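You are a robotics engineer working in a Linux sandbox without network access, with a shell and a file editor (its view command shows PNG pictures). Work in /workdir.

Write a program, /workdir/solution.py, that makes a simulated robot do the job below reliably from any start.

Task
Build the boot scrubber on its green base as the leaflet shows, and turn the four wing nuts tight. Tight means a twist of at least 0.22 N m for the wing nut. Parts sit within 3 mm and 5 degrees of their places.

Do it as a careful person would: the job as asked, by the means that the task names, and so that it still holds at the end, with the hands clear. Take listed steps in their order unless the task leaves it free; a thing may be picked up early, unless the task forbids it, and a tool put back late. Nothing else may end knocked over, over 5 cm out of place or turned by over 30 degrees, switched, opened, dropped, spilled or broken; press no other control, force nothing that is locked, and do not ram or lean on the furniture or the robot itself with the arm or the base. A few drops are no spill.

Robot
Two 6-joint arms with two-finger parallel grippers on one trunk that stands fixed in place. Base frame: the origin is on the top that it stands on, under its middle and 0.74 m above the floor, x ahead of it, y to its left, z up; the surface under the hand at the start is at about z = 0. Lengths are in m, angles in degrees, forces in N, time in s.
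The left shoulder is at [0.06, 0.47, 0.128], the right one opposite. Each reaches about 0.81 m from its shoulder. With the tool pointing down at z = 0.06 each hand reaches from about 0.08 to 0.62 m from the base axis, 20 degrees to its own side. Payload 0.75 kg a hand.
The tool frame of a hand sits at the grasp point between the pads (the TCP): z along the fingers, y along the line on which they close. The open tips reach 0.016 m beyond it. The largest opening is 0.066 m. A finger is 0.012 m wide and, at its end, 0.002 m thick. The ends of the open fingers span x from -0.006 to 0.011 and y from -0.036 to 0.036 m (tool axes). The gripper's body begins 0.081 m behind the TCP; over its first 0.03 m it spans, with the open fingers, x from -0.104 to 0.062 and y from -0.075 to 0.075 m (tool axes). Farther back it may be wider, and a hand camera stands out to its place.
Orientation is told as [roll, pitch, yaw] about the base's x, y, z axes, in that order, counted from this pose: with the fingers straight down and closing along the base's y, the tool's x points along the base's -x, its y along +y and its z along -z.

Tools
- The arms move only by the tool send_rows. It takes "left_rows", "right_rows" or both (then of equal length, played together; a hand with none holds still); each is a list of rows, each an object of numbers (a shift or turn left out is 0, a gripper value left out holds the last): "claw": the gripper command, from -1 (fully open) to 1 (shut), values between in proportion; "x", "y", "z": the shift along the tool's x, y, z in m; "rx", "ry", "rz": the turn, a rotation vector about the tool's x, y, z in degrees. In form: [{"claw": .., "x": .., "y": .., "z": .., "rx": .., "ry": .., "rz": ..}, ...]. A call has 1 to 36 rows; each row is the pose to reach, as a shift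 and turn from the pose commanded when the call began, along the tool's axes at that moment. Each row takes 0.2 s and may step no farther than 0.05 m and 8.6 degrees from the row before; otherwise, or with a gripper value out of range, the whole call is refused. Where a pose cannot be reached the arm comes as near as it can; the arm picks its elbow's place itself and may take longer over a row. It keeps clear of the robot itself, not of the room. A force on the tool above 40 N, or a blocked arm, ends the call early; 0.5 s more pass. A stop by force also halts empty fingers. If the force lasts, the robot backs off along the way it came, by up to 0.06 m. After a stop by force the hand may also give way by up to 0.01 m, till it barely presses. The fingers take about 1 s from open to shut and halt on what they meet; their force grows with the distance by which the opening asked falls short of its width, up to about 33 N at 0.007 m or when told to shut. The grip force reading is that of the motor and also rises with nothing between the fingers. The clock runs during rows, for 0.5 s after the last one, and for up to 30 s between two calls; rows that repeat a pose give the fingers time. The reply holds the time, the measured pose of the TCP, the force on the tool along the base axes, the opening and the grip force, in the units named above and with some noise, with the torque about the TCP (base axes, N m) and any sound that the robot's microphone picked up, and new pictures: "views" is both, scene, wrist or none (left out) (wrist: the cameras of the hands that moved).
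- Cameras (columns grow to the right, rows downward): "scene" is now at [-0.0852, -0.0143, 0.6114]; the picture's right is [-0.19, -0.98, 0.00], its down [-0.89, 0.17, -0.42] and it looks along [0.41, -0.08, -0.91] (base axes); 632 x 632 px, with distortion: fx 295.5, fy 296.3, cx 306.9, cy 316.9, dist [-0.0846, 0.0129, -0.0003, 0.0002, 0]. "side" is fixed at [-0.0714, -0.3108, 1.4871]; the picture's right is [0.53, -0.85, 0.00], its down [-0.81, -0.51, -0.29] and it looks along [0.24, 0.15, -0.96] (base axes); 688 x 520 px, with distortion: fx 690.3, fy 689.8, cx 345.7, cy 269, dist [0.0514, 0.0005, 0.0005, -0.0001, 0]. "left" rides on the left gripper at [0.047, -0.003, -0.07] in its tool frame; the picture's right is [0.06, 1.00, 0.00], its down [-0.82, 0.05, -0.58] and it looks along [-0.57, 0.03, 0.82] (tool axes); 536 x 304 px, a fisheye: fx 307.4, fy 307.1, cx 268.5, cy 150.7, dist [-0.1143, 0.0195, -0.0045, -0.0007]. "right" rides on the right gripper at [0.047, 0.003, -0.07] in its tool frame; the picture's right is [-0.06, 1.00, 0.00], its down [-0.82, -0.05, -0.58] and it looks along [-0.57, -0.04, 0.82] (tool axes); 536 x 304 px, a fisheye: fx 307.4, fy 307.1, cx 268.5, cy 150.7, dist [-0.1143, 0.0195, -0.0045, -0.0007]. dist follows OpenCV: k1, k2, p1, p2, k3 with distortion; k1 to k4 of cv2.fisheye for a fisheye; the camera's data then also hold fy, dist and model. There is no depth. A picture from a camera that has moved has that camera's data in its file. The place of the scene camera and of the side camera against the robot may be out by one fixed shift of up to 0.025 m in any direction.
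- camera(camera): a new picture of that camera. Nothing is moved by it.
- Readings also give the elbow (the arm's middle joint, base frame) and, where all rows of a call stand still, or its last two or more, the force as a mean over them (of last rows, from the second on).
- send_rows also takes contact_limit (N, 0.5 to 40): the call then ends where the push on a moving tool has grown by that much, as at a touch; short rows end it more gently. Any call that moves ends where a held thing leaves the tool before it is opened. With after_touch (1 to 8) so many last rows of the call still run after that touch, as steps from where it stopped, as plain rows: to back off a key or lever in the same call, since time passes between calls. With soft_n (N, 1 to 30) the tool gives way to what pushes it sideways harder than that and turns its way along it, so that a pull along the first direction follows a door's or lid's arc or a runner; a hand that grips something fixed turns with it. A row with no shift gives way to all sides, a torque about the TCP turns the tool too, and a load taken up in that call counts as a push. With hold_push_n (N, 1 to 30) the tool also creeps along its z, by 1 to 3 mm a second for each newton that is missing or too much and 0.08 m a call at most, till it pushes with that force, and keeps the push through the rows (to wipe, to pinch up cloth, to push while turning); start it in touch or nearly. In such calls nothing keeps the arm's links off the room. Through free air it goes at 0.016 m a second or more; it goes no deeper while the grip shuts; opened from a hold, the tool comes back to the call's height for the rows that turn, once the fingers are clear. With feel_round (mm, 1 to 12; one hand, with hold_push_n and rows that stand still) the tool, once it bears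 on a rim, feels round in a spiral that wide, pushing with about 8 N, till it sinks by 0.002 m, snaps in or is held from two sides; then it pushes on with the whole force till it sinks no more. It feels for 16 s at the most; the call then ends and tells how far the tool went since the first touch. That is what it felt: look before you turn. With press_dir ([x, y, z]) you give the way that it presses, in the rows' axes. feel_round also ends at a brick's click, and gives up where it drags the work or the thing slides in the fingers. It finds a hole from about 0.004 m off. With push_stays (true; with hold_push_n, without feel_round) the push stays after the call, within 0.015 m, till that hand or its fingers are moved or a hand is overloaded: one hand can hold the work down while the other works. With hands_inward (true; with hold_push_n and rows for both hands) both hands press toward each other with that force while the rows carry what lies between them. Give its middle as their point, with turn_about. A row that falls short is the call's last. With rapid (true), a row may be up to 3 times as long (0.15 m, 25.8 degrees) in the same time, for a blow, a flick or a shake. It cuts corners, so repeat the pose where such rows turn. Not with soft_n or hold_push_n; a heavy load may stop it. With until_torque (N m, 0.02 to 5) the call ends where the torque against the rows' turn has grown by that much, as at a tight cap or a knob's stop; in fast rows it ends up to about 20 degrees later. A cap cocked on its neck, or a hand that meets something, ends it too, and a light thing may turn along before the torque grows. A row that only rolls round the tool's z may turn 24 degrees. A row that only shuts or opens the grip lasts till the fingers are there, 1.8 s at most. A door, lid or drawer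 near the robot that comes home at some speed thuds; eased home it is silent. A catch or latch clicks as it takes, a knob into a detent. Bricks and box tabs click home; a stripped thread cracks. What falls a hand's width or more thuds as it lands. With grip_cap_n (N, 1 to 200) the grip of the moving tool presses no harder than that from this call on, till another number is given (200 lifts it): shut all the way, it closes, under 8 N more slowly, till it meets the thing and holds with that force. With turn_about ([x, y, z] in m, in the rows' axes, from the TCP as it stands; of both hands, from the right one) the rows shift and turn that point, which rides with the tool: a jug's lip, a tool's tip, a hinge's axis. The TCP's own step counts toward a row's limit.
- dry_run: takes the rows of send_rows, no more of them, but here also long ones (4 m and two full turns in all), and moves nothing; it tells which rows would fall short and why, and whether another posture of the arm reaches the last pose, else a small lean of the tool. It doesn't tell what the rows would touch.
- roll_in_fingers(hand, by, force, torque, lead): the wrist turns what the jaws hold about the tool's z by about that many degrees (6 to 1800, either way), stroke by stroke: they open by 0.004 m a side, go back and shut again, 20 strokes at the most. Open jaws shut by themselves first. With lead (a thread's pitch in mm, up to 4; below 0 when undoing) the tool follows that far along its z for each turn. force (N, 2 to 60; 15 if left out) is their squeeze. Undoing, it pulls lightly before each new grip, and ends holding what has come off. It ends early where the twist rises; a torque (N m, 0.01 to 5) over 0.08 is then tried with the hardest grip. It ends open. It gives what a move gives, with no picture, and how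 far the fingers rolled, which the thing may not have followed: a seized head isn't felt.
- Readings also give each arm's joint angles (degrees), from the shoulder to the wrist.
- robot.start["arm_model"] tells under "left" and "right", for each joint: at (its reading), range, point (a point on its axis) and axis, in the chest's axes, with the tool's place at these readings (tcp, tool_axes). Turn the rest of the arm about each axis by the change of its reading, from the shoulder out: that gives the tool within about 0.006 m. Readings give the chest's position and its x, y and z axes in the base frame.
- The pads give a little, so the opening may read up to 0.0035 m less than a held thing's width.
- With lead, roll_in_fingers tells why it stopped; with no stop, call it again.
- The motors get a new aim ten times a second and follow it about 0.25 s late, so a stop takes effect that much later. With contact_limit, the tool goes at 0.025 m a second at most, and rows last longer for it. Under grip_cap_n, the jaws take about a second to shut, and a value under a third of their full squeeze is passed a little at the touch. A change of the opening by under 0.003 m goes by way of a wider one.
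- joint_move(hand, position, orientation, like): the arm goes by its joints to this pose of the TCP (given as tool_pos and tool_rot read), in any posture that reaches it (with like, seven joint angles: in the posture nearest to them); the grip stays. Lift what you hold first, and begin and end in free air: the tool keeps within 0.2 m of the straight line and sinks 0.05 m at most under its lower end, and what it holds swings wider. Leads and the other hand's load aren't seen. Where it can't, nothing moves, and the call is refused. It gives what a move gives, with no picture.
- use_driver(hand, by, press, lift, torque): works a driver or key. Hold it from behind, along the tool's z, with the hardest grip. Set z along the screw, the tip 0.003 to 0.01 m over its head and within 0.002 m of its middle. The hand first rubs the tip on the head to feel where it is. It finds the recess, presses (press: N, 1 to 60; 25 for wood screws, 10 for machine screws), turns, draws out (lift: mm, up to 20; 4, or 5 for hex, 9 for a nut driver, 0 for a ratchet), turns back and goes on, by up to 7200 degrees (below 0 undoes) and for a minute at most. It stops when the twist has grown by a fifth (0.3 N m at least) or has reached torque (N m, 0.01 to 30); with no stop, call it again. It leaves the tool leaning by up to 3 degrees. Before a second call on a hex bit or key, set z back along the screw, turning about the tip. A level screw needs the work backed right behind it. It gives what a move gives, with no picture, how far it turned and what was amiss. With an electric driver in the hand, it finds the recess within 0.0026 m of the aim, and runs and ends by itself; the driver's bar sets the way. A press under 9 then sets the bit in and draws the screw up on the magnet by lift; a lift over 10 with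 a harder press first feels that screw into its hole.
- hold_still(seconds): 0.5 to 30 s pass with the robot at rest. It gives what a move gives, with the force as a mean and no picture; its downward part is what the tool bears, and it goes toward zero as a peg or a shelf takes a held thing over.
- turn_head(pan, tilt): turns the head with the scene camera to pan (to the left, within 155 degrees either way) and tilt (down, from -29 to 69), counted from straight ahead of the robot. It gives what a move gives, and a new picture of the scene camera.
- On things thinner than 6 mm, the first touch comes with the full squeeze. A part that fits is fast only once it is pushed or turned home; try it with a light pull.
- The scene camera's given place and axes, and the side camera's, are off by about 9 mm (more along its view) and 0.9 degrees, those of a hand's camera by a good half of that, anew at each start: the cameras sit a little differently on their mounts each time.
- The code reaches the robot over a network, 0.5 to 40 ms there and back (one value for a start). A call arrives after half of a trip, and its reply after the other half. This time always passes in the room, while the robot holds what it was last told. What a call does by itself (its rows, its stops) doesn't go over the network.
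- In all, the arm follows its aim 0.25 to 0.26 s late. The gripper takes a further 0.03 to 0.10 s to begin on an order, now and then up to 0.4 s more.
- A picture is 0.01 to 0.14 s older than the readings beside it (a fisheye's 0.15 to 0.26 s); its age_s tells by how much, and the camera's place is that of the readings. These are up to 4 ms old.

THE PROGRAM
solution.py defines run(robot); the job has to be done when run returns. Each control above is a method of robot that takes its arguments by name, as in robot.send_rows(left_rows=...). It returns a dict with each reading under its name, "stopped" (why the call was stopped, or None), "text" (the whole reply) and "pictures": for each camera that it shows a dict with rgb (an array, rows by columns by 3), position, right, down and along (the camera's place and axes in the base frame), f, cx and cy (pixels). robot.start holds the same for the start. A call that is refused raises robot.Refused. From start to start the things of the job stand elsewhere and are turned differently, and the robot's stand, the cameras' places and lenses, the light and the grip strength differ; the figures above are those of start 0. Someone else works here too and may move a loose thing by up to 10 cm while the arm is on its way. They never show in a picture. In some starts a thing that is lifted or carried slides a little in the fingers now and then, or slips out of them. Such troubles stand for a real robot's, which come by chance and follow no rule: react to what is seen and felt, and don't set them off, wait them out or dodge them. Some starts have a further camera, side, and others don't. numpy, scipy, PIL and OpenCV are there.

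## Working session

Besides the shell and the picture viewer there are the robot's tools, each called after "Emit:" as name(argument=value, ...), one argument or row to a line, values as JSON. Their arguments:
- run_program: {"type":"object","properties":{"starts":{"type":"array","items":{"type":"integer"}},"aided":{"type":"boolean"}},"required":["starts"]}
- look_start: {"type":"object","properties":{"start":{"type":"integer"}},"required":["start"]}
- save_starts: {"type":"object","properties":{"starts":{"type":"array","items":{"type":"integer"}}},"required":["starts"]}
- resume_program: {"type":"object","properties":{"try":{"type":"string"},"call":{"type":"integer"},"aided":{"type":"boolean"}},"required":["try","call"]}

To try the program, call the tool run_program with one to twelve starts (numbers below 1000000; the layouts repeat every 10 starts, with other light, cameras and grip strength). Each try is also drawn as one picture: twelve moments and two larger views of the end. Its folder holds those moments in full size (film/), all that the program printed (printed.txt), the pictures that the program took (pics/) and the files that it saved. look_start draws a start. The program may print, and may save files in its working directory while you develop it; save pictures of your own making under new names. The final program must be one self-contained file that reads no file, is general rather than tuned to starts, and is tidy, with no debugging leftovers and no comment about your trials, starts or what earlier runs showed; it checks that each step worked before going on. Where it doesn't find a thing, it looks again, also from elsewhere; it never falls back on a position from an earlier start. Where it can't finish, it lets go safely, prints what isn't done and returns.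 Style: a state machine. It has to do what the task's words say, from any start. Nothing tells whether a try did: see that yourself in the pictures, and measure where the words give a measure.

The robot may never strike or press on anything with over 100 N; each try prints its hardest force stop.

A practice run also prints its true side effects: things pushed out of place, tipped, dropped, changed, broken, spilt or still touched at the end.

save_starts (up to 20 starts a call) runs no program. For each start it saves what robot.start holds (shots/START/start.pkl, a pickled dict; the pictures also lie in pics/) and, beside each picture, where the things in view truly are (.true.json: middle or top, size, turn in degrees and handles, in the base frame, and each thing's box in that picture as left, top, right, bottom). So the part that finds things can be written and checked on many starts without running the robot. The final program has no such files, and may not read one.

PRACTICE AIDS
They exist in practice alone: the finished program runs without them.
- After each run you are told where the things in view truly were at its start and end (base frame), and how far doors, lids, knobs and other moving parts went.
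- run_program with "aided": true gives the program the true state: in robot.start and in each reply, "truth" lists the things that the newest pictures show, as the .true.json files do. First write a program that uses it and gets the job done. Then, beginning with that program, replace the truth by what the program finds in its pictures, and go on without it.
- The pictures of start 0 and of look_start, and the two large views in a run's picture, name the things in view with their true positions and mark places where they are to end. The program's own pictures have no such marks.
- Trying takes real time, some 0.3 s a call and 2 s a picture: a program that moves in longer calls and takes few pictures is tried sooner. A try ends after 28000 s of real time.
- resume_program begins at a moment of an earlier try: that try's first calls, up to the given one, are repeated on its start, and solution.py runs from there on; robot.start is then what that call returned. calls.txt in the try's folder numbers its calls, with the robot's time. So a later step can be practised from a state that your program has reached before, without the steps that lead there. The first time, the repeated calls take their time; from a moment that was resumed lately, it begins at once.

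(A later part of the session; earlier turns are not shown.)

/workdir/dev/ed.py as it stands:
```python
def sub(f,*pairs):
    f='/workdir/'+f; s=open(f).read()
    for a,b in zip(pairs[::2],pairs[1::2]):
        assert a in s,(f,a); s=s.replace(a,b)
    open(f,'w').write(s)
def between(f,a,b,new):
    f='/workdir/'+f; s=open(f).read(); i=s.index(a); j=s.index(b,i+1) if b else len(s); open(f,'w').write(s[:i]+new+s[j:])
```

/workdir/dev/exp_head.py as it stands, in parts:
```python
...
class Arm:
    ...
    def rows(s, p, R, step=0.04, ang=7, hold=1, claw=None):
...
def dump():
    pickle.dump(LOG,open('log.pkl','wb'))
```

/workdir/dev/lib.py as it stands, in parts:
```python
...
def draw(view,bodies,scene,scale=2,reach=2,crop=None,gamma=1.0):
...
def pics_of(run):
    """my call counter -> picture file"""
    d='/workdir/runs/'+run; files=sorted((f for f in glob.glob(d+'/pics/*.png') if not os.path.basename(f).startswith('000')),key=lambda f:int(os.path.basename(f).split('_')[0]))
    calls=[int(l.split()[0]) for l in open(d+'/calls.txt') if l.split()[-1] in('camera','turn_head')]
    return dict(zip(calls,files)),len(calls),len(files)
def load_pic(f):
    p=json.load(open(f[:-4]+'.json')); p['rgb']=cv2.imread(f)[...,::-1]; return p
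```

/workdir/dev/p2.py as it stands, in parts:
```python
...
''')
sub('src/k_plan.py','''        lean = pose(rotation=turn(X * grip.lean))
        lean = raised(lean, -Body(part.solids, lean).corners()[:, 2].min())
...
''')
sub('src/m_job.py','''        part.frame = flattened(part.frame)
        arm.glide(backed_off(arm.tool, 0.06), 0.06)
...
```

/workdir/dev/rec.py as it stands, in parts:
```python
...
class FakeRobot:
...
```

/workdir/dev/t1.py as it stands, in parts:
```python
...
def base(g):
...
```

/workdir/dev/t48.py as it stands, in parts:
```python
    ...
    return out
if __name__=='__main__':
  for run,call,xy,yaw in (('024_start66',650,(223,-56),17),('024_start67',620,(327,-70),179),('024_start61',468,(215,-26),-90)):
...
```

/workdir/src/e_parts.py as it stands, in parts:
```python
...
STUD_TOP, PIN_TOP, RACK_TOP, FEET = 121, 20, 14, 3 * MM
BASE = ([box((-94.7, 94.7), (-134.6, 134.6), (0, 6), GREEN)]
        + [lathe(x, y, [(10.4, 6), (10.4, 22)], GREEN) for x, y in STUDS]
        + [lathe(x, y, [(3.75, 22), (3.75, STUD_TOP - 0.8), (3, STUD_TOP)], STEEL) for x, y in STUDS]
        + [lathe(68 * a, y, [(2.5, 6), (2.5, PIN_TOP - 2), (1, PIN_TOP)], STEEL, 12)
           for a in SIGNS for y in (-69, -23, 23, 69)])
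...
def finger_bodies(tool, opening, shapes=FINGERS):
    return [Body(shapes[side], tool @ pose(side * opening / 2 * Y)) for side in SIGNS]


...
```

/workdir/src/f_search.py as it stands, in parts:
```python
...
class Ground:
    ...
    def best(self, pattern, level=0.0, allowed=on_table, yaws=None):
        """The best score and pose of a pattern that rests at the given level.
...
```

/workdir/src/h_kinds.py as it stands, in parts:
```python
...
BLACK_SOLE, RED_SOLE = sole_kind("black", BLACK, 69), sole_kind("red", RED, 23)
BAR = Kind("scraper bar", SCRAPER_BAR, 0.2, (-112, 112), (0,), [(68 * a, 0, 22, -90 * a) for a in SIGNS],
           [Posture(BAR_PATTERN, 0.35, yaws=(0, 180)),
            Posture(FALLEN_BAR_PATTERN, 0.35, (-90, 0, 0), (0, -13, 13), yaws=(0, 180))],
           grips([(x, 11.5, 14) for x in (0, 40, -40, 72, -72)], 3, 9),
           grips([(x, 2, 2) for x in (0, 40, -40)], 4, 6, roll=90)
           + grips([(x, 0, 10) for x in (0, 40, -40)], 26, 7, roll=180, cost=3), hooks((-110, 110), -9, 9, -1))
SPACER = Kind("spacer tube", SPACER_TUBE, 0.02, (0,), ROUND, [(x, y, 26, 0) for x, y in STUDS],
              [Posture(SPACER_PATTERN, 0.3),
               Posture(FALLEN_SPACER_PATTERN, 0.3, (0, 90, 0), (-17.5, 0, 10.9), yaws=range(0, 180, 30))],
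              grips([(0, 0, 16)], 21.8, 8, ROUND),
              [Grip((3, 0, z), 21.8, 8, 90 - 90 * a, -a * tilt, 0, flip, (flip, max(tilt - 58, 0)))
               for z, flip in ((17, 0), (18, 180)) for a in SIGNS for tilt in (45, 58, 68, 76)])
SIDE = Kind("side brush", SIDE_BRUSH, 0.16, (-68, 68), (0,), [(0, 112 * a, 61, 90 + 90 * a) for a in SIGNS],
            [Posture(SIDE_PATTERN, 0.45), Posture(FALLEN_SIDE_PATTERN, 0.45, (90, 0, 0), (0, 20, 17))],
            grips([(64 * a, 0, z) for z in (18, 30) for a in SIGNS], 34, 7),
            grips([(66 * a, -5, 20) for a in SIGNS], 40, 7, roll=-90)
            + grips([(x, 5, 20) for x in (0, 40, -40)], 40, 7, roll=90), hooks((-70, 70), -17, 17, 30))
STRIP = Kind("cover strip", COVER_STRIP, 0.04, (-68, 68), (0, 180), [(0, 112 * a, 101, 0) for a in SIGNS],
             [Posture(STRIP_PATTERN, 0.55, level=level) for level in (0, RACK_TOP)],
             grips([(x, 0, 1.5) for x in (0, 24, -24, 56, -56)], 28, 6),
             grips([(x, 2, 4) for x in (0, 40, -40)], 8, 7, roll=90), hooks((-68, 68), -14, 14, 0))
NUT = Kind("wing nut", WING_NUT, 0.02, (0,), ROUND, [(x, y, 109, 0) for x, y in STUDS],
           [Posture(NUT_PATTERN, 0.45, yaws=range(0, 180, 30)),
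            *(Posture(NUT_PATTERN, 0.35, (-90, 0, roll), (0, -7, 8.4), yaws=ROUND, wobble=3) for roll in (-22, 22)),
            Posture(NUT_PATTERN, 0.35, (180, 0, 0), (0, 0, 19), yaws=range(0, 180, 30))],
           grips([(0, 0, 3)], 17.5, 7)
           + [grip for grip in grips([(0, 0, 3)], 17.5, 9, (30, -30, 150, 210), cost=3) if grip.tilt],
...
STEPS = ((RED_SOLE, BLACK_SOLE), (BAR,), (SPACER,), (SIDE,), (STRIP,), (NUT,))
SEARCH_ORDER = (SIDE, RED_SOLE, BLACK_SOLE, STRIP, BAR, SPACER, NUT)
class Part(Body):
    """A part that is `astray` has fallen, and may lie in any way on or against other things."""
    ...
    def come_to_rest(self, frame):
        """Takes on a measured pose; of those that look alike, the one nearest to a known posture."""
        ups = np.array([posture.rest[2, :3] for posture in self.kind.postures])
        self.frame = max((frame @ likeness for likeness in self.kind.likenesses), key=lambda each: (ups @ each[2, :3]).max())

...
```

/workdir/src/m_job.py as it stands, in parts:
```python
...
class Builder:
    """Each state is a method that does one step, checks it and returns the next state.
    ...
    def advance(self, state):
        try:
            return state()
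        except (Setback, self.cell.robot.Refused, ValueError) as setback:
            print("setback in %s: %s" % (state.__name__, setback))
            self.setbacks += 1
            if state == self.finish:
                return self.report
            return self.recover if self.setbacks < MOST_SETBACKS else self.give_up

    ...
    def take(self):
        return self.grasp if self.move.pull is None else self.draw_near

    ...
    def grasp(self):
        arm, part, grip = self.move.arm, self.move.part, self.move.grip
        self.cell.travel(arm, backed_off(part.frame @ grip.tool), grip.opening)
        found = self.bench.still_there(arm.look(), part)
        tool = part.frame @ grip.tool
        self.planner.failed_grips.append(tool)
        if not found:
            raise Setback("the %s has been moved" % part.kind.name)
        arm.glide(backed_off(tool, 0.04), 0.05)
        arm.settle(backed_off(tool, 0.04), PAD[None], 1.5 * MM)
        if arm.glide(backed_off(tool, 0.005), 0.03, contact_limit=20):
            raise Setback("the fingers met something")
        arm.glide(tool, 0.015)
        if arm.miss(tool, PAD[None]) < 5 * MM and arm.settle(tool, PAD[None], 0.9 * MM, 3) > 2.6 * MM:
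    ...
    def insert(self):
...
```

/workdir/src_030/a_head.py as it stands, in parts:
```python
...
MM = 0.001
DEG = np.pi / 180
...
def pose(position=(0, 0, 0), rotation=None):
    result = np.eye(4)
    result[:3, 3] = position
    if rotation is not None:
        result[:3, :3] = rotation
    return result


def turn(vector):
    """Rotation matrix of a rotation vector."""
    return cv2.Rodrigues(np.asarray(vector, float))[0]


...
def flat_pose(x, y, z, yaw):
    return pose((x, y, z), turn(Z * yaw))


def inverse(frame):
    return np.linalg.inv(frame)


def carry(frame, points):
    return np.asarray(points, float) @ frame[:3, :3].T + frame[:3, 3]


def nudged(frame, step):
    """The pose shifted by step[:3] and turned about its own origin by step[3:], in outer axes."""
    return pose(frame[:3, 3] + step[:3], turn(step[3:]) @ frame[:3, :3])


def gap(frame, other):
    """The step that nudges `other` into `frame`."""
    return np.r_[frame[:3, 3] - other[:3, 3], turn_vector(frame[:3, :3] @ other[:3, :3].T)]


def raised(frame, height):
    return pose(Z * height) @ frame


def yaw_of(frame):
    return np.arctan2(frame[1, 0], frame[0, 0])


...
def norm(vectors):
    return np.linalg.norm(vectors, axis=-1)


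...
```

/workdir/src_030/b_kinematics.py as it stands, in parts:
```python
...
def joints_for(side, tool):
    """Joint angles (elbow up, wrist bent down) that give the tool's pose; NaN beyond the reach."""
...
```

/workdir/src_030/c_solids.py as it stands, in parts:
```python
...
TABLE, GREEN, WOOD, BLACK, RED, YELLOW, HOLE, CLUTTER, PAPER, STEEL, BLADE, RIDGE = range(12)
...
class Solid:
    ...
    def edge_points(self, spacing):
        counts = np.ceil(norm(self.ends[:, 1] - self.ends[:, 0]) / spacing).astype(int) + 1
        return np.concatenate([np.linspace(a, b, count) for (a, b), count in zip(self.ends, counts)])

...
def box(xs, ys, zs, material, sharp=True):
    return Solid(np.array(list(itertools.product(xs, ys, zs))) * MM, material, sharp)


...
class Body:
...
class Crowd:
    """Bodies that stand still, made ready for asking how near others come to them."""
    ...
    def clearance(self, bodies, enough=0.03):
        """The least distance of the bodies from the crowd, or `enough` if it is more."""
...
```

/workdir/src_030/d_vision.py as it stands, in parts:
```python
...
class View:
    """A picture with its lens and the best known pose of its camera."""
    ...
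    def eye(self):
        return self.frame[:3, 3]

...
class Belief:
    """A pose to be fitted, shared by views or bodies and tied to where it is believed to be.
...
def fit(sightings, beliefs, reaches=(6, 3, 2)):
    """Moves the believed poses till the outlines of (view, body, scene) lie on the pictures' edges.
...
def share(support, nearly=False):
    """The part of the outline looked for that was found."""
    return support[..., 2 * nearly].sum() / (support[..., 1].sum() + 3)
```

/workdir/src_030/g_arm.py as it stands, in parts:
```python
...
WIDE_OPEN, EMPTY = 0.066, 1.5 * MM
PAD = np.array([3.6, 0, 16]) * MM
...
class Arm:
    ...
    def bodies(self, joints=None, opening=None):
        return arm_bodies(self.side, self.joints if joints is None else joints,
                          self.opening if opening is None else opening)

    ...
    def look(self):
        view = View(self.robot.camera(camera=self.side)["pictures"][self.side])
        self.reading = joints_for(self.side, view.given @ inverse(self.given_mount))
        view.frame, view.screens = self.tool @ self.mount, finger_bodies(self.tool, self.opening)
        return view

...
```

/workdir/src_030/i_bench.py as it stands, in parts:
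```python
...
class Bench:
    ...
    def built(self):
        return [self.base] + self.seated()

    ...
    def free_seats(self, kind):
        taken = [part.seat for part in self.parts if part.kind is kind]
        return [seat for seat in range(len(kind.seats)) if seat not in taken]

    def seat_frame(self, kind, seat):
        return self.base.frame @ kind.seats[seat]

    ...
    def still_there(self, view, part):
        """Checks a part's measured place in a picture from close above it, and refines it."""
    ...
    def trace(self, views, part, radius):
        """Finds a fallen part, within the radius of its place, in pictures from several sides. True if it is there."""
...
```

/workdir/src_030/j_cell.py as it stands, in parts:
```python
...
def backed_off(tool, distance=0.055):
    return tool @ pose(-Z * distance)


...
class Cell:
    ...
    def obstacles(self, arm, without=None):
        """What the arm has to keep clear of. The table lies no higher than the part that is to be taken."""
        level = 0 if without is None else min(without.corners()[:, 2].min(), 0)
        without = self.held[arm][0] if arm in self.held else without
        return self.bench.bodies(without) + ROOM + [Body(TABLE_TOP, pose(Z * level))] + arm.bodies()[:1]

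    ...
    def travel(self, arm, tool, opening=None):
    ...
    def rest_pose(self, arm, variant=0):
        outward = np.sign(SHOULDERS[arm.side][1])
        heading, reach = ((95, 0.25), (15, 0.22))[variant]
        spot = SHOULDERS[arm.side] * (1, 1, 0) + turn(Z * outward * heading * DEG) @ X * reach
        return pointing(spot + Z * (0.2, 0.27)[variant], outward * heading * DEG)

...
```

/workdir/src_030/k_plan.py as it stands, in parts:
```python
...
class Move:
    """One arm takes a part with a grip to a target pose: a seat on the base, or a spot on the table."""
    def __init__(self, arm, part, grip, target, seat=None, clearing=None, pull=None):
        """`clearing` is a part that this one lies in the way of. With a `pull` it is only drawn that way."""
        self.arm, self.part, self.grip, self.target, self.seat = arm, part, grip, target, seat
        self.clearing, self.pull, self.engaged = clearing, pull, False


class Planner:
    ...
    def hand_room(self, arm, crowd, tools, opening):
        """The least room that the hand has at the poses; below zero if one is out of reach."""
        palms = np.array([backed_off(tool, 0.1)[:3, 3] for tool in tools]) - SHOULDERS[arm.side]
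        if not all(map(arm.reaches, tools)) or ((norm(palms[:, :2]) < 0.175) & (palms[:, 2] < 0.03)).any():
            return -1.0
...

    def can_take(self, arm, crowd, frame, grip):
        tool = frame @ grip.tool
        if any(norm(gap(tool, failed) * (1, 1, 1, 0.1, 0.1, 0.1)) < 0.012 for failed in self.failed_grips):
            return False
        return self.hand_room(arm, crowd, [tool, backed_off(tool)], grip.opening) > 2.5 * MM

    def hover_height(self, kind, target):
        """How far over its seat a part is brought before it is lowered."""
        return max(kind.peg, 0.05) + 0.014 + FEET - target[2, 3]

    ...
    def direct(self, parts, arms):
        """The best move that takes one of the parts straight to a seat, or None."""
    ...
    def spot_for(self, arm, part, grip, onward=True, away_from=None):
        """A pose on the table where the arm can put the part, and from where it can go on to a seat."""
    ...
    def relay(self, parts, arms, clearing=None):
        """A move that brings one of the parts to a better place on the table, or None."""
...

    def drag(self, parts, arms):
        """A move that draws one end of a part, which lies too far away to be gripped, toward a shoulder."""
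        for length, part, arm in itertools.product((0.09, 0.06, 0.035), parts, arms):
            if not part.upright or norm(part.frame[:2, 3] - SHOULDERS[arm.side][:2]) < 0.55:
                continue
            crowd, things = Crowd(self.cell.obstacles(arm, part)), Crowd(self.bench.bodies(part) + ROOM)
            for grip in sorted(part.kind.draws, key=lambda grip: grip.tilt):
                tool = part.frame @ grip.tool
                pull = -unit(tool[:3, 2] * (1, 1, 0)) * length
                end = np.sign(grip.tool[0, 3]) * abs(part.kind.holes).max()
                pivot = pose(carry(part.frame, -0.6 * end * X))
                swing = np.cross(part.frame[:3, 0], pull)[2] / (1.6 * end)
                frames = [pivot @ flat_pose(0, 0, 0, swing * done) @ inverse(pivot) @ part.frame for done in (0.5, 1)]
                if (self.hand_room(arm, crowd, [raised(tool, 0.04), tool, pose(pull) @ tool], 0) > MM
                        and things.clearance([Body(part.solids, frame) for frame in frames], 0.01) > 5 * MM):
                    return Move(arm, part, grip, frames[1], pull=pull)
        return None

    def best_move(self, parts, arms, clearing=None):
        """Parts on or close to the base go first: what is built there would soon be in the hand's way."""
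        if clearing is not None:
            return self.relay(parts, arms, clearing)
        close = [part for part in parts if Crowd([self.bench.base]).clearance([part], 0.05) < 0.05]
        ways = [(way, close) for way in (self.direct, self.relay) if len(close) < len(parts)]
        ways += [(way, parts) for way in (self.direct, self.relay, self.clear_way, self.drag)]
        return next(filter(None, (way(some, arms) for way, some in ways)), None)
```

View /workdir/v/a.jpg

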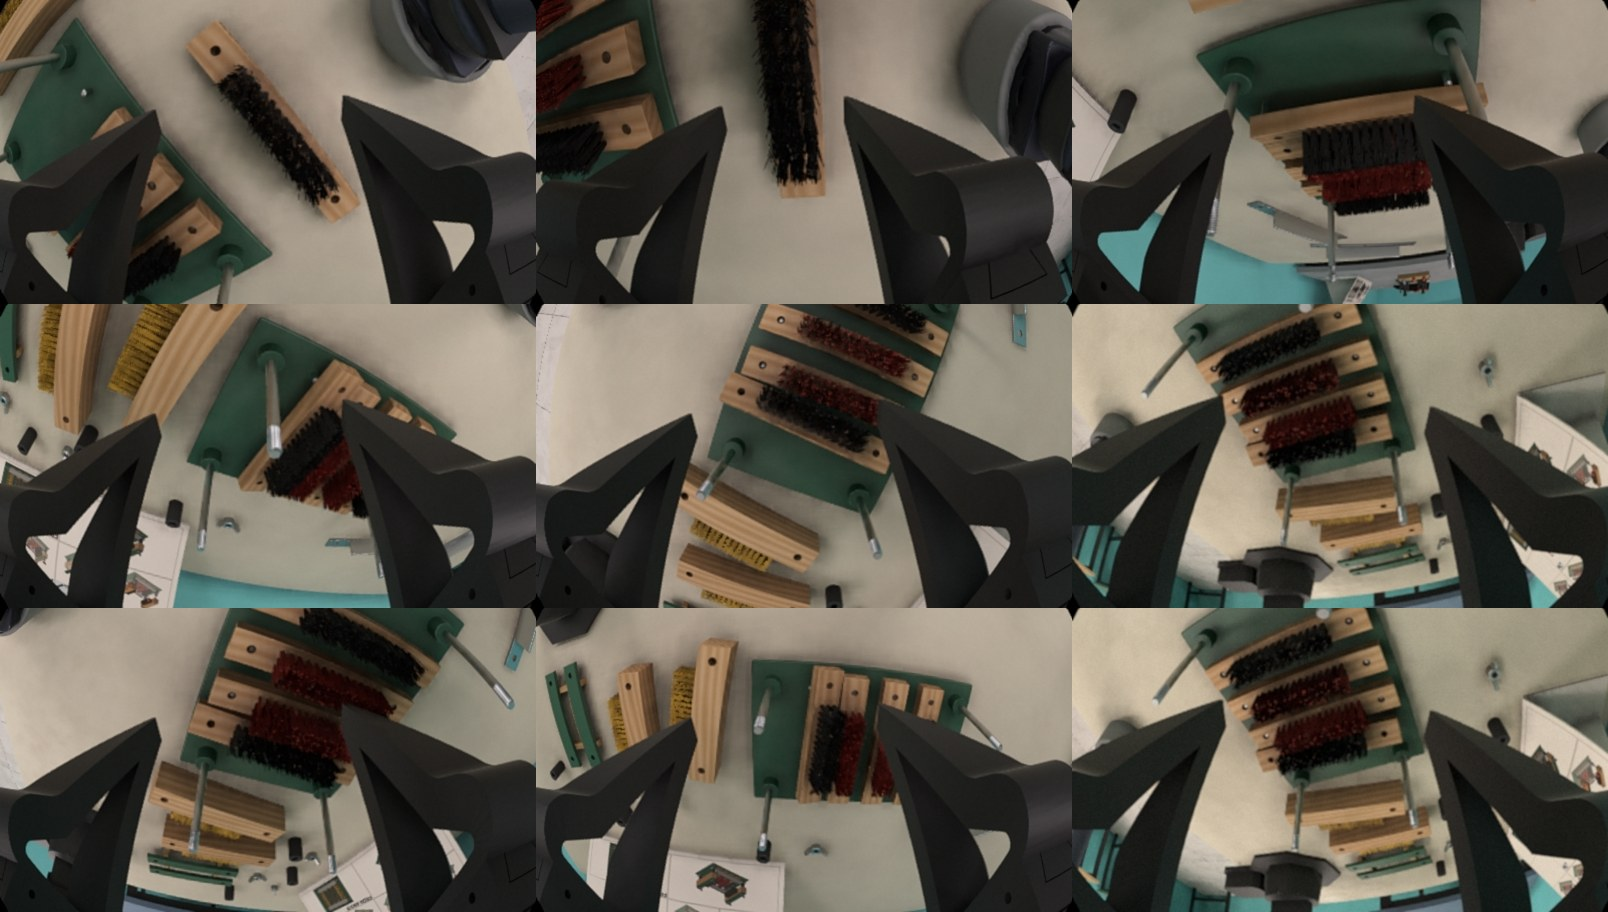

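```bash
cd /workdir/dev; cat > t74.py <<'E'
from rec import *
def fresh(run,xy,yaw=0):
    b=Builder(FakeRobot()); B=b.bench; B.base=Body(BASE,flat_pose(*xy,FEET,yaw*DEG))
    for a in b.arms: a.reading=joints_for(a.side,b.cell.rest_pose(a))
    return b
def seat(B,kind,i):
    p=Part(kind,B.seat_frame(kind,i)); p.seat=i; B.parts.append(p)
def views_of(b,run,calls):
    P=pics_of(run)[0]; B=b.bench; out=[]
    for c in calls:
        side=os.path.basename(P[c])[:-4].split('_')[1]; v=View(load_pic(P[c])); arm=b.arms[side=='right']; start=v.given; best=(0,None)
        steps=[np.zeros(6),*np.r_[np.eye(6),-np.eye(6)]*np.repeat([0.015,4*DEG],3)]
        for s in steps:
            v.frame=nudged(B.base.frame,s)@inverse(B.base.frame)@start; v.screens=finger_bodies(v.frame@inverse(arm.mount),WIDE_OPEN)
            sup=share(fit([(v,x,B.bodies()) for x in B.built()],[Belief([v]+v.screens,0.03,5*DEG)],(14,10,6,4,3,2)))
            if sup>best[0]: best=sup,v.frame
        v.frame=best[1]; v.screens=finger_bodies(v.frame@inverse(arm.mount),WIDE_OPEN); print(c,side,'%.2f'%best[0]); out.append(v)
    return out
if __name__=='__main__':
    run='030_start92'; b=fresh(run,(0.315,-0.05)); B=b.bench
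    seat(B,RED_SOLE,0); seat(B,RED_SOLE,1); seat(B,BLACK_SOLE,1)
    V=views_of(b,run,(247,249,251,257))
    p=Part(BLACK_SOLE,flat_pose(0.315,-0.119,0,0)); p.astray=True; B.parts.append(p)
    print(B.trace(V,p,0.17),p.frame, gap(p.frame,B.seat_frame(BLACK_SOLE,0))/(MM,MM,MM,DEG,DEG,DEG))
    pickle.dump(p.frame,open('/tmp/stray92.pkl','wb'))
    cv2.imwrite('/workdir/v/a.jpg',np.vstack([np.hstack([draw(v,[p],B.bodies(),1.5) for v in V[i:i+2]]) for i in (0,2)]))
    for arm in b.arms:
        crowd=Crowd(b.cell.obstacles(arm,p))
        R=sorted(((b.planner.hand_room(arm,crowd,[p.frame@g.tool,backed_off(p.frame@g.tool)],g.opening),carry(g.tool,PAD)*1e3,g.tilt/DEG) for g in p.grips),key=lambda r:-r[0])[:4]
        print(arm.side,R)
E
time python3 t74.py
```

```text
247 right 0.35
249 right 0.68
251 right 0.75
257 left 0.76
True [[ 0.997  0.067 -0.028  0.306]
 [-0.055  0.951  0.305 -0.112]
 [ 0.047 -0.302  0.952  0.017]
 [ 0.     0.     0.     1.   ]] [ -9.457   7.274   7.677 -17.681  -2.16   -3.565]
left [(np.float64(-0.0031716540112904784), array([-64.   ,   0.   ,   8.378]), 16.0), (np.float64(-0.0035287241780858087), array([-64.   ,   0.   ,   9.192]), 26.0), (np.float64(-0.003568121163433427), array([-64.   ,   0.   ,   9.192]), 26.0), (np.float64(-0.004008737116262319), array([-64.   ,   0.   ,   9.939]), 36.0)]
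right [(np.float64(0.0005205905429398975), array([64.   ,  0.   ,  8.378]), 16.0), (np.float64(0.00015075939470016175), array([64.   ,  0.   ,  7.696]), 8.0), (np.float64(0.00014009573402876813), array([64.   ,  0.   ,  8.378]), 16.0), (np.float64(-0.002545255890059453), array([64.,  0.,  7.]), 0.0)]
real	0m8.484s
user	0m9.117s
sys	0m0.264s
```

View /workdir/v/a.jpg

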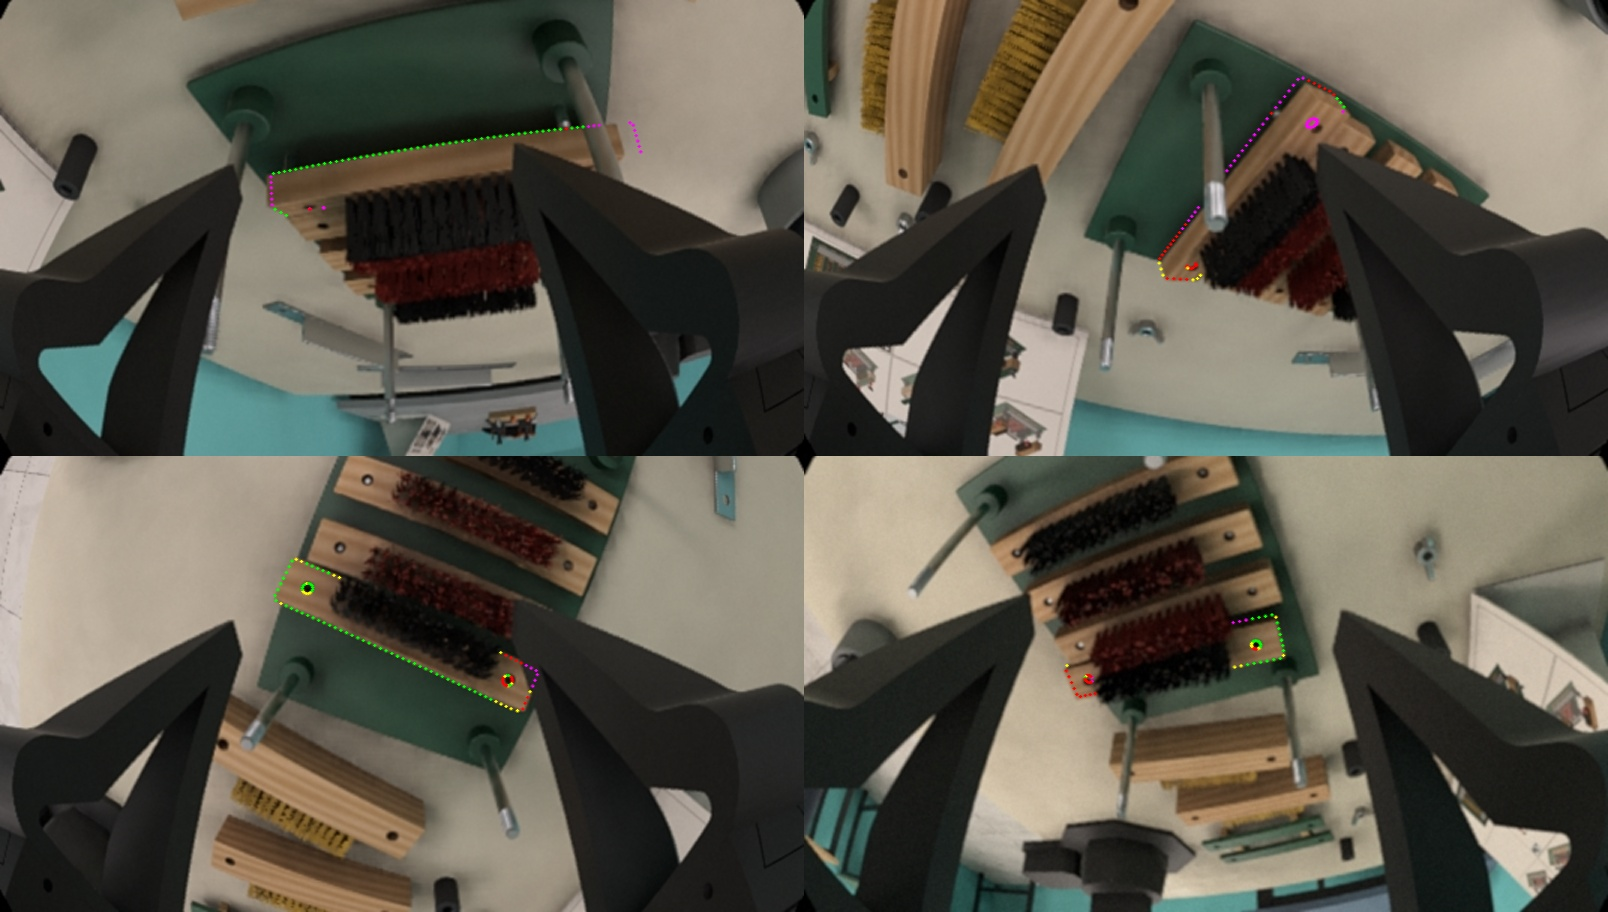

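```bash
cd /workdir; for d in runs/0[123]*_start*; do f=$d/printed.txt; [ -f $f ] || continue; n=$(grep -cE "slipped out|not seen in the fingers|slid too far" $f); [ $n -gt 0 ] && echo "$d: $(grep -E "slipped out|not seen in the fingers|slid too far" $f | sed 's/setback in //' | tr '\n' ';' | cut -c1-170) => $(grep -E 'not done|is built' $f | cut -c1-40)"; done; ls runs/*/hunt_*.pkl | wc -l; python3 -c "import mujoco" ; python3 -c "import pybullet"; sed -n 1,121p src/c_solids.py | sed -n 8,34p;  sed -n 88,110p src/c_solids.py
```

```text
runs/020_start30: align: the wing nut is not seen in the fingers;align: the wing nut is not seen in the fingers; => not done: 2 x wing nut
runs/020_start35: align: the red sole brush is not seen in the fingers;grasp: the side brush has slipped out; => not done: 2 x wing nut
runs/022_start51: grasp: the red sole brush has slipped out;grasp: the side brush has slipped out; => the boot scrubber is built and its wing 
runs/022_start56: align: the scraper bar has slid too far in the fingers;align: the spacer tube has slid too far in the fingers;align: the spacer tube has slid too far in the fingers; => the boot scrubber is built and its wing 
runs/024_start60: grasp: the black sole brush has slipped out;grasp: the side brush has slipped out; => the boot scrubber is built and its wing 
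runs/024_start63: insert: the wing nut has slipped out; => not done: 1 x wing nut
runs/024_start64: align: the red sole brush is not seen in the fingers;align: the scraper bar has slid too far in the fingers; => not done: 1 x scraper bar, 4 x spacer tu
runs/028_start79: grasp: the black sole brush has slipped out; => the boot scrubber is built and its wing 
runs/029_start81: align: the scraper bar has slid too far in the fingers; => the boot scrubber is built and its wing 
runs/029_start87: align: the scraper bar has slid too far in the fingers; => the boot scrubber is built and its wing 
runs/029_start90: align: the red sole brush is not seen in the fingers; => the boot scrubber is built and its wing 
runs/030_start92: bring: the black sole brush has slipped out; => not done: 1 x black sole brush, 2 x scra
79
class Solid:
    """A convex piece of one material. Only `sharp` pieces have an outline worth fitting."""

    def __init__(self, corners, material, sharp=True):
        self.corners, self.material, self.sharp = np.asarray(corners, float), material, sharp
        hull = ConvexHull(self.corners)
        _, first, face = np.unique(hull.equations.round(5) + 0.0, axis=0, return_index=True,
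                                   return_inverse=True)
        self.planes = hull.equations[first]
        edges = [(*np.delete(hull.simplices[i], k), face[i], face[j])
                 for i, neighbours in enumerate(hull.neighbors) for k, j in enumerate(neighbours)
                 if i < j and face[i] != face[j]]
        edges = np.array(edges)
        self.ends, self.faces = self.corners[edges[:, :2]], self.planes[edges[:, 2:]]
        self.middle = (self.corners.min(0) + self.corners.max(0)) / 2
        self.radius = norm(self.corners - self.middle).max()
        self.wire = np.unique(self.edge_points(max(10 * MM, self.radius / 20)).round(6), axis=0)

    def distance(self, points):
        """A lower bound of each point's distance from the piece; below zero inside it."""
        return (points @ self.planes[:, :3].T + self.planes[:, 3]).max(-1)

    def edge_points(self, spacing):
        counts = np.ceil(norm(self.ends[:, 1] - self.ends[:, 0]) / spacing).astype(int) + 1
        return np.concatenate([np.linspace(a, b, count) for (a, b), count in zip(self.ends, counts)])

    def entry(self, eye, rays):


class Crowd:
    """Bodies that stand still, made ready for asking how near others come to them."""

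    def __init__(self, bodies):
        self.pieces = [(solid, inverse(body.frame), carry(body.frame, solid.wire))
                       for body in bodies for solid in body.solids if solid.material not in (HOLE, RIDGE)]
        self.lows = np.array([wire.min(0) for _, _, wire in self.pieces]).reshape(-1, 3)
        self.highs = np.array([wire.max(0) for _, _, wire in self.pieces]).reshape(-1, 3)

    def clearance(self, bodies, enough=0.03):
        """The least distance of the bodies from the crowd, or `enough` if it is more."""
        for solid, back, wire in Crowd(bodies).pieces:
            apart = np.maximum(self.lows - wire.max(0), wire.min(0) - self.highs).max(1)
            for i in np.flatnonzero(apart < max(enough, 0)):
                other, other_back, other_wire = self.pieces[i]
                enough = min(enough, other.distance(carry(other_back, wire)).min(),
                             solid.distance(carry(back, other_wire)).min())
        return enough


def cast(bodies, eye, rays):Traceback (most recent call last):
  File "<string>", line 1, in <module>
    import pybullet
ModuleNotFoundError: No module named 'pybullet'
```

```bash
cd /workdir/dev; cat > t75.py <<'E'
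"""synthetic drops over the base (quasi-static), saved as poses"""
from t74 import *
from scipy.optimize import nnls
def staged(kind,n,xy):
    b=fresh('',xy); B=b.bench
    for step in STEPS:
        if kind in step: break
        for k in step:
            for i in range(len(k.seats)): seat(B,k,i)
    if kind is BLACK_SOLE: seat(B,RED_SOLE,0); seat(B,RED_SOLE,1)
    for i in range(n): seat(B,kind,i)
    return b
def drop(kind,frame,crowd,steps=260):
    sol=[s for s in kind.solids if s.material not in(HOLE,RIDGE)]; W=np.concatenate([s.edge_points(5*MM) for s in sol]); W=np.unique(W.round(5),axis=0)
    com=sol[0].middle*0.85+0.15*W.mean(0); r=max(norm(W-com).max()*0.55,0.008); slow=0
    for it in range(steps):
        c=carry(frame,com); P=carry(frame,W); back=inverse(frame); rows=[]; d0=[]; T=[]
        for s,bk,wire in (crowd.pieces[i] for i in np.flatnonzero(np.maximum(crowd.lows-P.max(0),P.min(0)-crowd.highs).max(1)<0.004)):
            D=carry(bk,P)@s.planes[:,:3].T+s.planes[:,3]; m=D.max(1)<0.003
            C=[(P[m],s.planes[D[m].argmax(1),:3]@bk[:3,:3],D[m].max(1))]
            for q in sol:
                D=carry(back,wire)@q.planes[:,:3].T+q.planes[:,3]; m=D.max(1)<0.003
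                C.append((wire[m],-q.planes[D[m].argmax(1),:3]@back[:3,:3],D[m].max(1)))
            for p,n,d in C:
                if len(p):
                    rows.append(np.c_[n,np.cross(p-c,n)/r]); d0.append(d)
                    if d.min()<0.0004: T.append(p[d.argmin()]-c)
        M=np.eye(6)
        for p in T:
            J=np.c_[np.eye(3),-np.cross(np.eye(3),p)*-1/r]; J=np.c_[np.eye(3),np.array([np.cross(e,p) for e in np.eye(3)]).T/r]; M+=1.5*J[:2].T@J[:2]
        Mi=np.linalg.inv(M); v=Mi@np.r_[0,0,-0.002,0,0,0]
        if rows:
            A=np.concatenate(rows); d=np.maximum(np.concatenate(d0),-0.0003); L=np.linalg.cholesky(Mi); G=A@L; h=-(d+A@v)
            u,_=nnls(np.r_[G.T,h[None]*1e3],np.r_[np.zeros(6),1],maxiter=2000); res=np.r_[G.T,h[None]*1e3]@u-np.r_[np.zeros(6),1]
            if abs(res[6])<1e-9: break
            v=v+L@(-res[:6]/res[6])/1e3
        v*=min(1,0.002/max(norm(v),1e-9))
        frame=pose(c+v[:3],turn(v[3:]/r))@pose(-c)@frame
        slow=slow+1 if v[2]>-2e-5 else 0
        if slow>8: break
    return frame
if __name__=='__main__':
    rng=np.random.default_rng(int(sys.argv[1])); out=[]; t=time.time()
    for kind in (RED_SOLE,BLACK_SOLE,BAR,SPACER,SIDE,STRIP,NUT):
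        for i in range(14):
            n=rng.integers(len(kind.seats)); xy=(0.315,rng.choice([-0.15,-0.05,0.05,0.15])); b=staged(kind,n,xy); B=b.bench
            target=B.seat_frame(kind,n); s=rng.choice([0.012,0.04])
            f=nudged(raised(target,b.planner.hover_height(kind,target)+0.02),rng.normal(size=6)*(s,s,0,0.2,0.15,0.08 if s<0.02 else 0.25) if len(kind.holes)>1 else rng.normal(size=6)*(s,s,0,0.5,0.5,2))
            f[2,3]=max(f[2,3],0.14 if s>0.02 else 0)
            f=drop(kind,f,Crowd(B.bodies()+[Body([box((-100,900),(-900,900),(-23,0),TABLE,False)],pose())]))
            out.append((kind.name,n,xy,f))
        print(kind.name,'%.0f'%(time.time()-t),np.array([o[3][2,2:] for o in out[-14:]]).T,flush=True)
    pickle.dump(out,open('/workdir/dev/drops%s.pkl'%sys.argv[1],'wb'))
E
export OMP_NUM_THREADS=1 OPENBLAS_NUM_THREADS=1; timeout 400 python3 t75.py 1 > /tmp/o1 2>&1 & timeout 400 python3 t75.py 2 >/tmp/o2 2>&1; wait; cat /tmp/o1; tail -3 /tmp/o2
```

```text
red sole brush 1 [[0.995 0.987 1.    0.865 0.988 0.971 0.995 0.965 1.    0.86  0.985 1.    0.84  0.902]
 [0.018 0.023 0.023 0.015 0.023 0.019 0.018 0.019 0.054 0.016 0.023 0.009 0.017 0.015]]
black sole brush 1 [[0.956 0.995 0.932 0.999 0.858 0.696 0.859 1.    0.936 0.977 1.    0.857 0.857 0.915]
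 [0.005 0.023 0.031 0.023 0.016 0.02  0.02  0.054 0.02  0.02  0.054 0.016 0.016 0.02 ]]
scraper bar 3 [[0.996 1.    0.931 0.818 0.833 0.996 0.995 0.928 0.952 0.917 0.992 1.    0.907 0.997]
 [0.026 0.124 0.099 0.032 0.095 0.125 0.124 0.101 0.039 0.019 0.055 0.054 0.024 0.124]]
spacer tube 4 [[ 0.453  0.141 -0.689 -0.     0.    -0.343 -0.    -1.     0.    -0.    -1.    -0.653  0.     1.   ]
 [ 0.019  0.065  0.041  0.02   0.04   0.022  0.02   0.044  0.011  0.011  0.044  0.04   0.011 -0.   ]]
side brush 4 [[ 0.999  0.95   0.764 -0.015  0.99   0.997  0.999  1.     0.663  0.71   1.    -0.     0.913  0.985]
 [ 0.124  0.06   0.095  0.022  0.124  0.005  0.124  0.124  0.102  0.012  0.056  0.017  0.007  0.06 ]]
cover strip 5 [[0.925 1.    0.921 0.926 1.    1.    0.988 0.884 1.    1.    0.92  0.996 0.982 0.41 ]
 [0.005 0.104 0.005 0.005 0.124 0.124 0.102 0.007 0.056 0.    0.005 0.124 0.111 0.068]]
wing nut 5 [[ 0.1    0.739 -0.85   0.594  1.     1.     1.     1.     0.736  0.932  1.     1.    -0.028  1.   ]
 [ 0.017  0.006  0.017  0.108  0.112  0.112  0.112  0.112  0.106  0.103  0.112  0.029  0.018  0.112]]
 [ 0.005 -0.     0.118  0.071  0.007  0.062  0.124  0.103  0.103  0.005  0.012  0.079  0.005  0.045]]
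wing nut 7 [[ 1.     0.648  1.    -0.449  0.594  1.     1.     0.649  1.     0.732  1.     1.     0.889  1.   ]
 [ 0.112  0.119  0.112  0.025  0.007 -0.    -0.     0.118  0.1    0.118 -0.     0.112  0.059  0.112]]
```

```bash
cd /workdir; cat > /tmp/e5.py <<'E'
import sys; sys.path.insert(0,'/workdir/dev')
from ed import *
sub('src/k_plan.py','''        self.clearing, self.pull, self.engaged = clearing, pull, False
''','''        self.clearing, self.pull, self.engaged = clearing, pull, False
        self.entry, self.opening = grip.tool, grip.opening
''',
'''    def can_take(self, arm, crowd, frame, grip):
        tool = frame @ grip.tool
        if any(norm(gap(tool, failed) * (1, 1, 1, 0.1, 0.1, 0.1)) < 0.012 for failed in self.failed_grips):
            return False
        return self.hand_room(arm, crowd, [tool, backed_off(tool)], grip.opening) > 2.5 * MM
''','''    def taking_room(self, arm, crowd, tool, opening):
        if any(norm(gap(tool, failed) * (1, 1, 1, 0.1, 0.1, 0.1)) < 0.012 for failed in self.failed_grips):
            return -1.0
        return self.hand_room(arm, crowd, [tool, backed_off(tool)], opening)

    def can_take(self, arm, crowd, frame, grip):
        return self.taking_room(arm, crowd, frame @ grip.tool, grip.opening) > 2.5 * MM
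''',
'''    def drag(self, parts, arms):''','''    def tightest_entry(self, arm, crowd, part, grip):
        """How the fingers best get at a wedged part: less open, less deep, aside or canted. (room, entry, opening)"""
        itself, along = Crowd([part]), 10 * (len(part.kind.holes) > 1) or 2

        def merit(values):
            *shift, cant, narrowing = values
            entry = grip.tool @ pose(PAD + np.array(shift) * MM, turn(X * cant * DEG)) @ pose(-PAD)
            tool, opening = part.frame @ entry, grip.opening - narrowing * MM
            room = min(self.taking_room(arm, crowd, tool, opening), itself.clearance(finger_bodies(tool, opening)) - MM)
            return min(room, 3 * MM) - 0.02 * MM * np.abs(values).sum(), entry, opening

        best = np.zeros(5)
        choices = ((-along, 0, along), (-2, 0, 2), (-3, 0), (-24, -16, -8, 0, 8, 16, 24), (0, 3, 6))
        for axis in (3, 4, 2, 0, 1, 3, 4):
            best = max((np.where(np.arange(5) == axis, value, best) for value in choices[axis]),
                       key=lambda values: merit(values)[0])
        return merit(best)

    def squeeze_in(self, parts, arms):
        """A move that takes a wedged part, with hardly any room for the fingers, to a free place; or None."""
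        takes = []
        for part, arm in itertools.product(parts, arms):
            crowd = Crowd(self.cell.obstacles(arm, part))
            rooms = {grip: self.taking_room(arm, crowd, part.frame @ grip.tool, grip.opening) for grip in part.grips}
            takes += [(*self.tightest_entry(arm, crowd, part, grip), arm, part, grip)
                      for grip in sorted(rooms, key=rooms.get)[-14:] if rooms[grip] > -1]
        for room, entry, opening, arm, part, grip in sorted(takes, key=lambda take: -take[0])[:4]:
            target = self.spot_for(arm, part, grip, False) if room > 0 else None
            if target is not None:
                move = Move(arm, part, grip, target)
                move.entry, move.opening = entry, opening
                return move
        return None

    def drag(self, parts, arms):''',
'self.clear_way, self.drag)','self.clear_way, self.squeeze_in, self.drag)')
sub('src/m_job.py','''        self.cell.travel(arm, backed_off(part.frame @ grip.tool), grip.opening)
        found = self.bench.still_there(arm.look(), part)
        tool = part.frame @ grip.tool
''','''        self.cell.travel(arm, backed_off(part.frame @ self.move.entry), self.move.opening)
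        found = self.bench.still_there(arm.look(), part)
        tool = part.frame @ self.move.entry
''')
E
python3 /tmp/e5.py; cd dev; cat > t76.py <<'E'
from t75 import *
K={k.name:k for k in SEARCH_ORDER}
def cases(i):
    for name,n,xy,f in pickle.load(open('/workdir/dev/drops%s.pkl'%i,'rb')):
        b=staged(K[name],n,xy); p=Part(K[name],f); p.come_to_rest(f); p.astray=True; b.bench.parts.append(p); yield b,p
if __name__=='__main__':
    R={}; bad=[]; t=time.time()
    for j,(b,p) in enumerate(cases(sys.argv[1])):
        P=b.planner; tg=[b.bench.seat_frame(p.kind,s) for s in b.bench.free_seats(p.kind)]
        if any(norm((carry(p.frame@s,p.kind.holes)-carry(x,p.kind.holes))[:,:2]).max()<0.004 for x in tg for s in p.kind.turns): r='.'
        else: r='D' if P.direct([p],b.arms) else 'R' if P.relay([p],b.arms) else 's' if P.squeeze_in([p],b.arms) else '-'
        R.setdefault(p.kind.name,[]).append(r)
        if r=='-': bad.append((j,p.kind.name[:8],(carry(inverse(b.bench.base.frame),p.frame[:3,3])*1e3).round(),p.frame[2,:3].round(2),round(yaw_of(p.frame)/DEG)))
    for k,v in R.items(): print(k,''.join(v))
    for x in bad: print(*x)
    print(time.time()-t)
E
export OMP_NUM_THREADS=1 OPENBLAS_NUM_THREADS=1; timeout 500 python3 t76.py 1 > /tmp/o1 2>&1 & timeout 500 python3 t76.py 2 >/tmp/o2 2>&1; wait; cat /tmp/o1 /tmp/o2
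```

```text
red sole brush DDDRDsDsDsDDsD
black sole brush DDDRssRDsDDsss
scraper bar DDDRRDDDDDDDDD
spacer tube sRR--ssDRsDRsD
side brush DDRRDDDDRRDsDD
cover strip ssssDDDsDDsDDR
wing nut sR-sDDRDRsD--R
45 spacer t [  38. -109.   17.] [-0.99  0.13 -0.  ] -100
46 spacer t [74. 83. 37.] [-0.99  0.13  0.  ] -108
86 wing nut [-100.   86.   14.] [ 0.    0.53 -0.85] -80
95 wing nut [-61.  83.  26.] [-0. -0.  1.] -50
96 wing nut [  85. -112.   15.] [-0.43 -0.9  -0.03] -90
35.37122583389282
red sole brush sDDDRDDDDDDDDD
black sole brush RRsDRRRDssDDRD
scraper bar DDDDRDDRDDRRDR
spacer tube RRDDDRRRDsDRRR
side brush RRDRRDRRDRsDDR
cover strip sDDRsRDDsssRsR
wing nut RRDsRRRRsRDDsD
20.427236557006836
```

```bash
cd /workdir; cat > /tmp/e6.py <<'E'
import sys; sys.path.insert(0,'/workdir/dev')
from ed import *
between('src/k_plan.py','''        close = [part for part in parts if Crowd([self.bench.base])''','''        return next(filter(None, (way(some, arms)''','''        close = [part for part in parts if Crowd([self.bench.base]).clearance([part], 0.05) < 0.05]
        fallen, others = [part for part in close if part.astray], [part for part in parts if part not in close]
        ways = ((self.direct, close), (self.relay, close), (self.squeeze_in, fallen), (self.direct, others),
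                (self.relay, others), (self.clear_way, parts), (self.squeeze_in, parts), (self.drag, parts))
''')
E
python3 /tmp/e6.py; tail -14 src/k_plan.py; ls dev/e*.py; tail -32 runs/024_start60/solution.py; grep -E "== (bring|inspect)" runs/029_start83/log.txt | awk '{print $1,$2,$5,$6,$7,$8}' | grep inspect | tr '\n' ';'
```

```text
                    return Move(arm, part, grip, frames[1], pull=pull)
        return None

    def best_move(self, parts, arms, clearing=None):
        """Parts on or close to the base go first: what is built there would soon be in the hand's way."""
        if clearing is not None:
            return self.relay(parts, arms, clearing)
        close = [part for part in parts if Crowd([self.bench.base]).clearance([part], 0.05) < 0.05]
        fallen, others = [part for part in close if part.astray], [part for part in parts if part not in close]
        ways = ((self.direct, close), (self.relay, close), (self.squeeze_in, fallen), (self.direct, others),
                (self.relay, others), (self.clear_way, parts), (self.squeeze_in, parts), (self.drag, parts))
        return next(filter(None, (way(some, arms) for way, some in ways)), None)


dev/e1.py
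dev/e10.py
dev/e11.py
dev/e12.py
dev/e13.py
dev/e14.py
dev/e15.py
dev/e2.py
dev/e3.py
dev/e4.py
dev/e5.py
dev/e6.py
dev/e7.py
dev/e8.py
dev/e9.py
dev/ed.py
dev/ends.py
dev/exp_head.py
wrap_log(Builder,'on_pegs',lambda b,r:log('  on_pegs',r))
wrap_log(Builder,'feel_around',lambda b,r,*a:log('  FEEL',a))
wrap_log(Arm,'set_opening',lambda a,r,o:log('     open',a.side[0],'%.1f -> %.1f'%(o*1e3,r*1e3)))
wrap_log(Cell,'go_and_see',lambda c,r,arm,*a,**k:log('  go_and_see',arm.side[0],r))
_trace=Bench.trace
def trace(B,views,part,radius):
    pickle.dump(dict(views=[(dict(rgb=v.rgb,f=v.focal[0],fy=v.focal[1],cx=v.centre[0],cy=v.centre[1],dist=v.dist,model='fisheye',position=v.eye,right=v.frame[:3,0],down=v.frame[:3,1],along=v.frame[:3,2]),[(_SOL.index(id(s.solids)),s.frame) for s in v.screens]) for v in views],
        base=B.base.frame,leaf=[l.frame for l in B.leaflet],racks=[r.frame for r in B.racks],parts=[(p.kind.name,p.frame,p.seat) for p in B.parts if p is not part],part=(part.kind.name,part.frame),radius=radius),open('hunt_%d.pkl'%CALLS[0],'wb'))
    r=_trace(B,views,part,radius); log('  TRACE',part.kind.name,r,len(views),(part.frame[:3,3]*1e3).round(),'up',part.frame[2,:3]); return r
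SOLIDS=[FINGERS[-1],FINGERS[1],ARM_FOOT,*ARM_LINKS,PALM]; _SOL=[id(s) for s in SOLIDS]
Bench.trace=trace
wrap_log(Bench,'track_base',lambda B,r,*a:log('  track_base',r,B.base.frame[:3,3]*1e3,yaw_of(B.base.frame)/DEG))
PLANS=[['sole','sole','side','strip'],['bar','spacer','side','nut'],['sole','side','spacer','nut'],['sole','bar','side','strip']]
def run(robot):
    import re,zlib
    seed=zlib.crc32(np.asarray(robot.start['pictures']['scene']['rgb']).tobytes()); rng=np.random.default_rng(seed)
    plan=list(PLANS[seed%4]); log('PLAN',plan); travel=Cell.travel
    def dropping(cell,arm,tool,opening=None):
        word=arm in cell.held and sys._getframe(1).f_code.co_name=='bring' and [w for w in plan if w in cell.held[arm][0].kind.name]
        if word and (rng.random()<0.5 or len(cell.bench.free_seats(cell.held[arm][0].kind))==1):
            plan.remove(word[0]); route=cell.route(arm,joints_for(arm.side,tool))
            f=rng.uniform(0.55,1) if rng.random()<0.7 else rng.uniform(0,0.3)
            if route:
                pts=np.array([arm.joints,*route]); s=np.r_[0,np.cumsum([norm(gap(tool_pose(arm.side,a),tool_pose(arm.side,b))[:3]) for a,b in zip(pts,pts[1:])])]
                stop=np.array([np.interp(f*s[-1],s,pts[:,j]) for j in range(6)])
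                arm.swing([p for p,d in zip(pts[1:],s[1:]) if d<f*s[-1]]+[stop])
                log('DROP',word[0],'f %.2f'%f,(arm.tool[:3,3]*1e3).round(),'from base',(carry(inverse(cell.bench.base.frame),arm.tool[:3,3])*1e3).round())
                arm.set_opening(arm.opening+0.006); arm.set_opening(0); arm.shut=False
                raise Setback('dropped on purpose')
        return travel(cell,arm,tool,opening)
    Cell.travel=dropping
    drive(robot)
[52 124 inspect left black sole;[84 186 inspect left red sole;[118 254 inspect left black sole;[156 312 inspect left red sole;[196 398 inspect left scraper bar;[230 477 inspect left scraper bar;[273 600 inspect right spacer tube;[306 662 inspect left spacer tube;[346 750 inspect right spacer tube;[364 791 inspect left spacer tube;[400 871 inspect right spacer tube;[416 907 inspect left spacer tube;[459 1011 inspect left side brush;[493 1083 inspect right side brush;[540 1185 inspect right cover strip;[579 1255 inspect right cover strip;[594 1288 inspect left cover strip;[638 1396 inspect right wing nut;[765 1710 inspect right wing nut;[781 1750 inspect left wing nut;[906 2080 inspect right wing nut;[928 2142 inspect left wing nut;[1079 2560 inspect right wing nut;[1100 2617 inspect left wing nut;
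```

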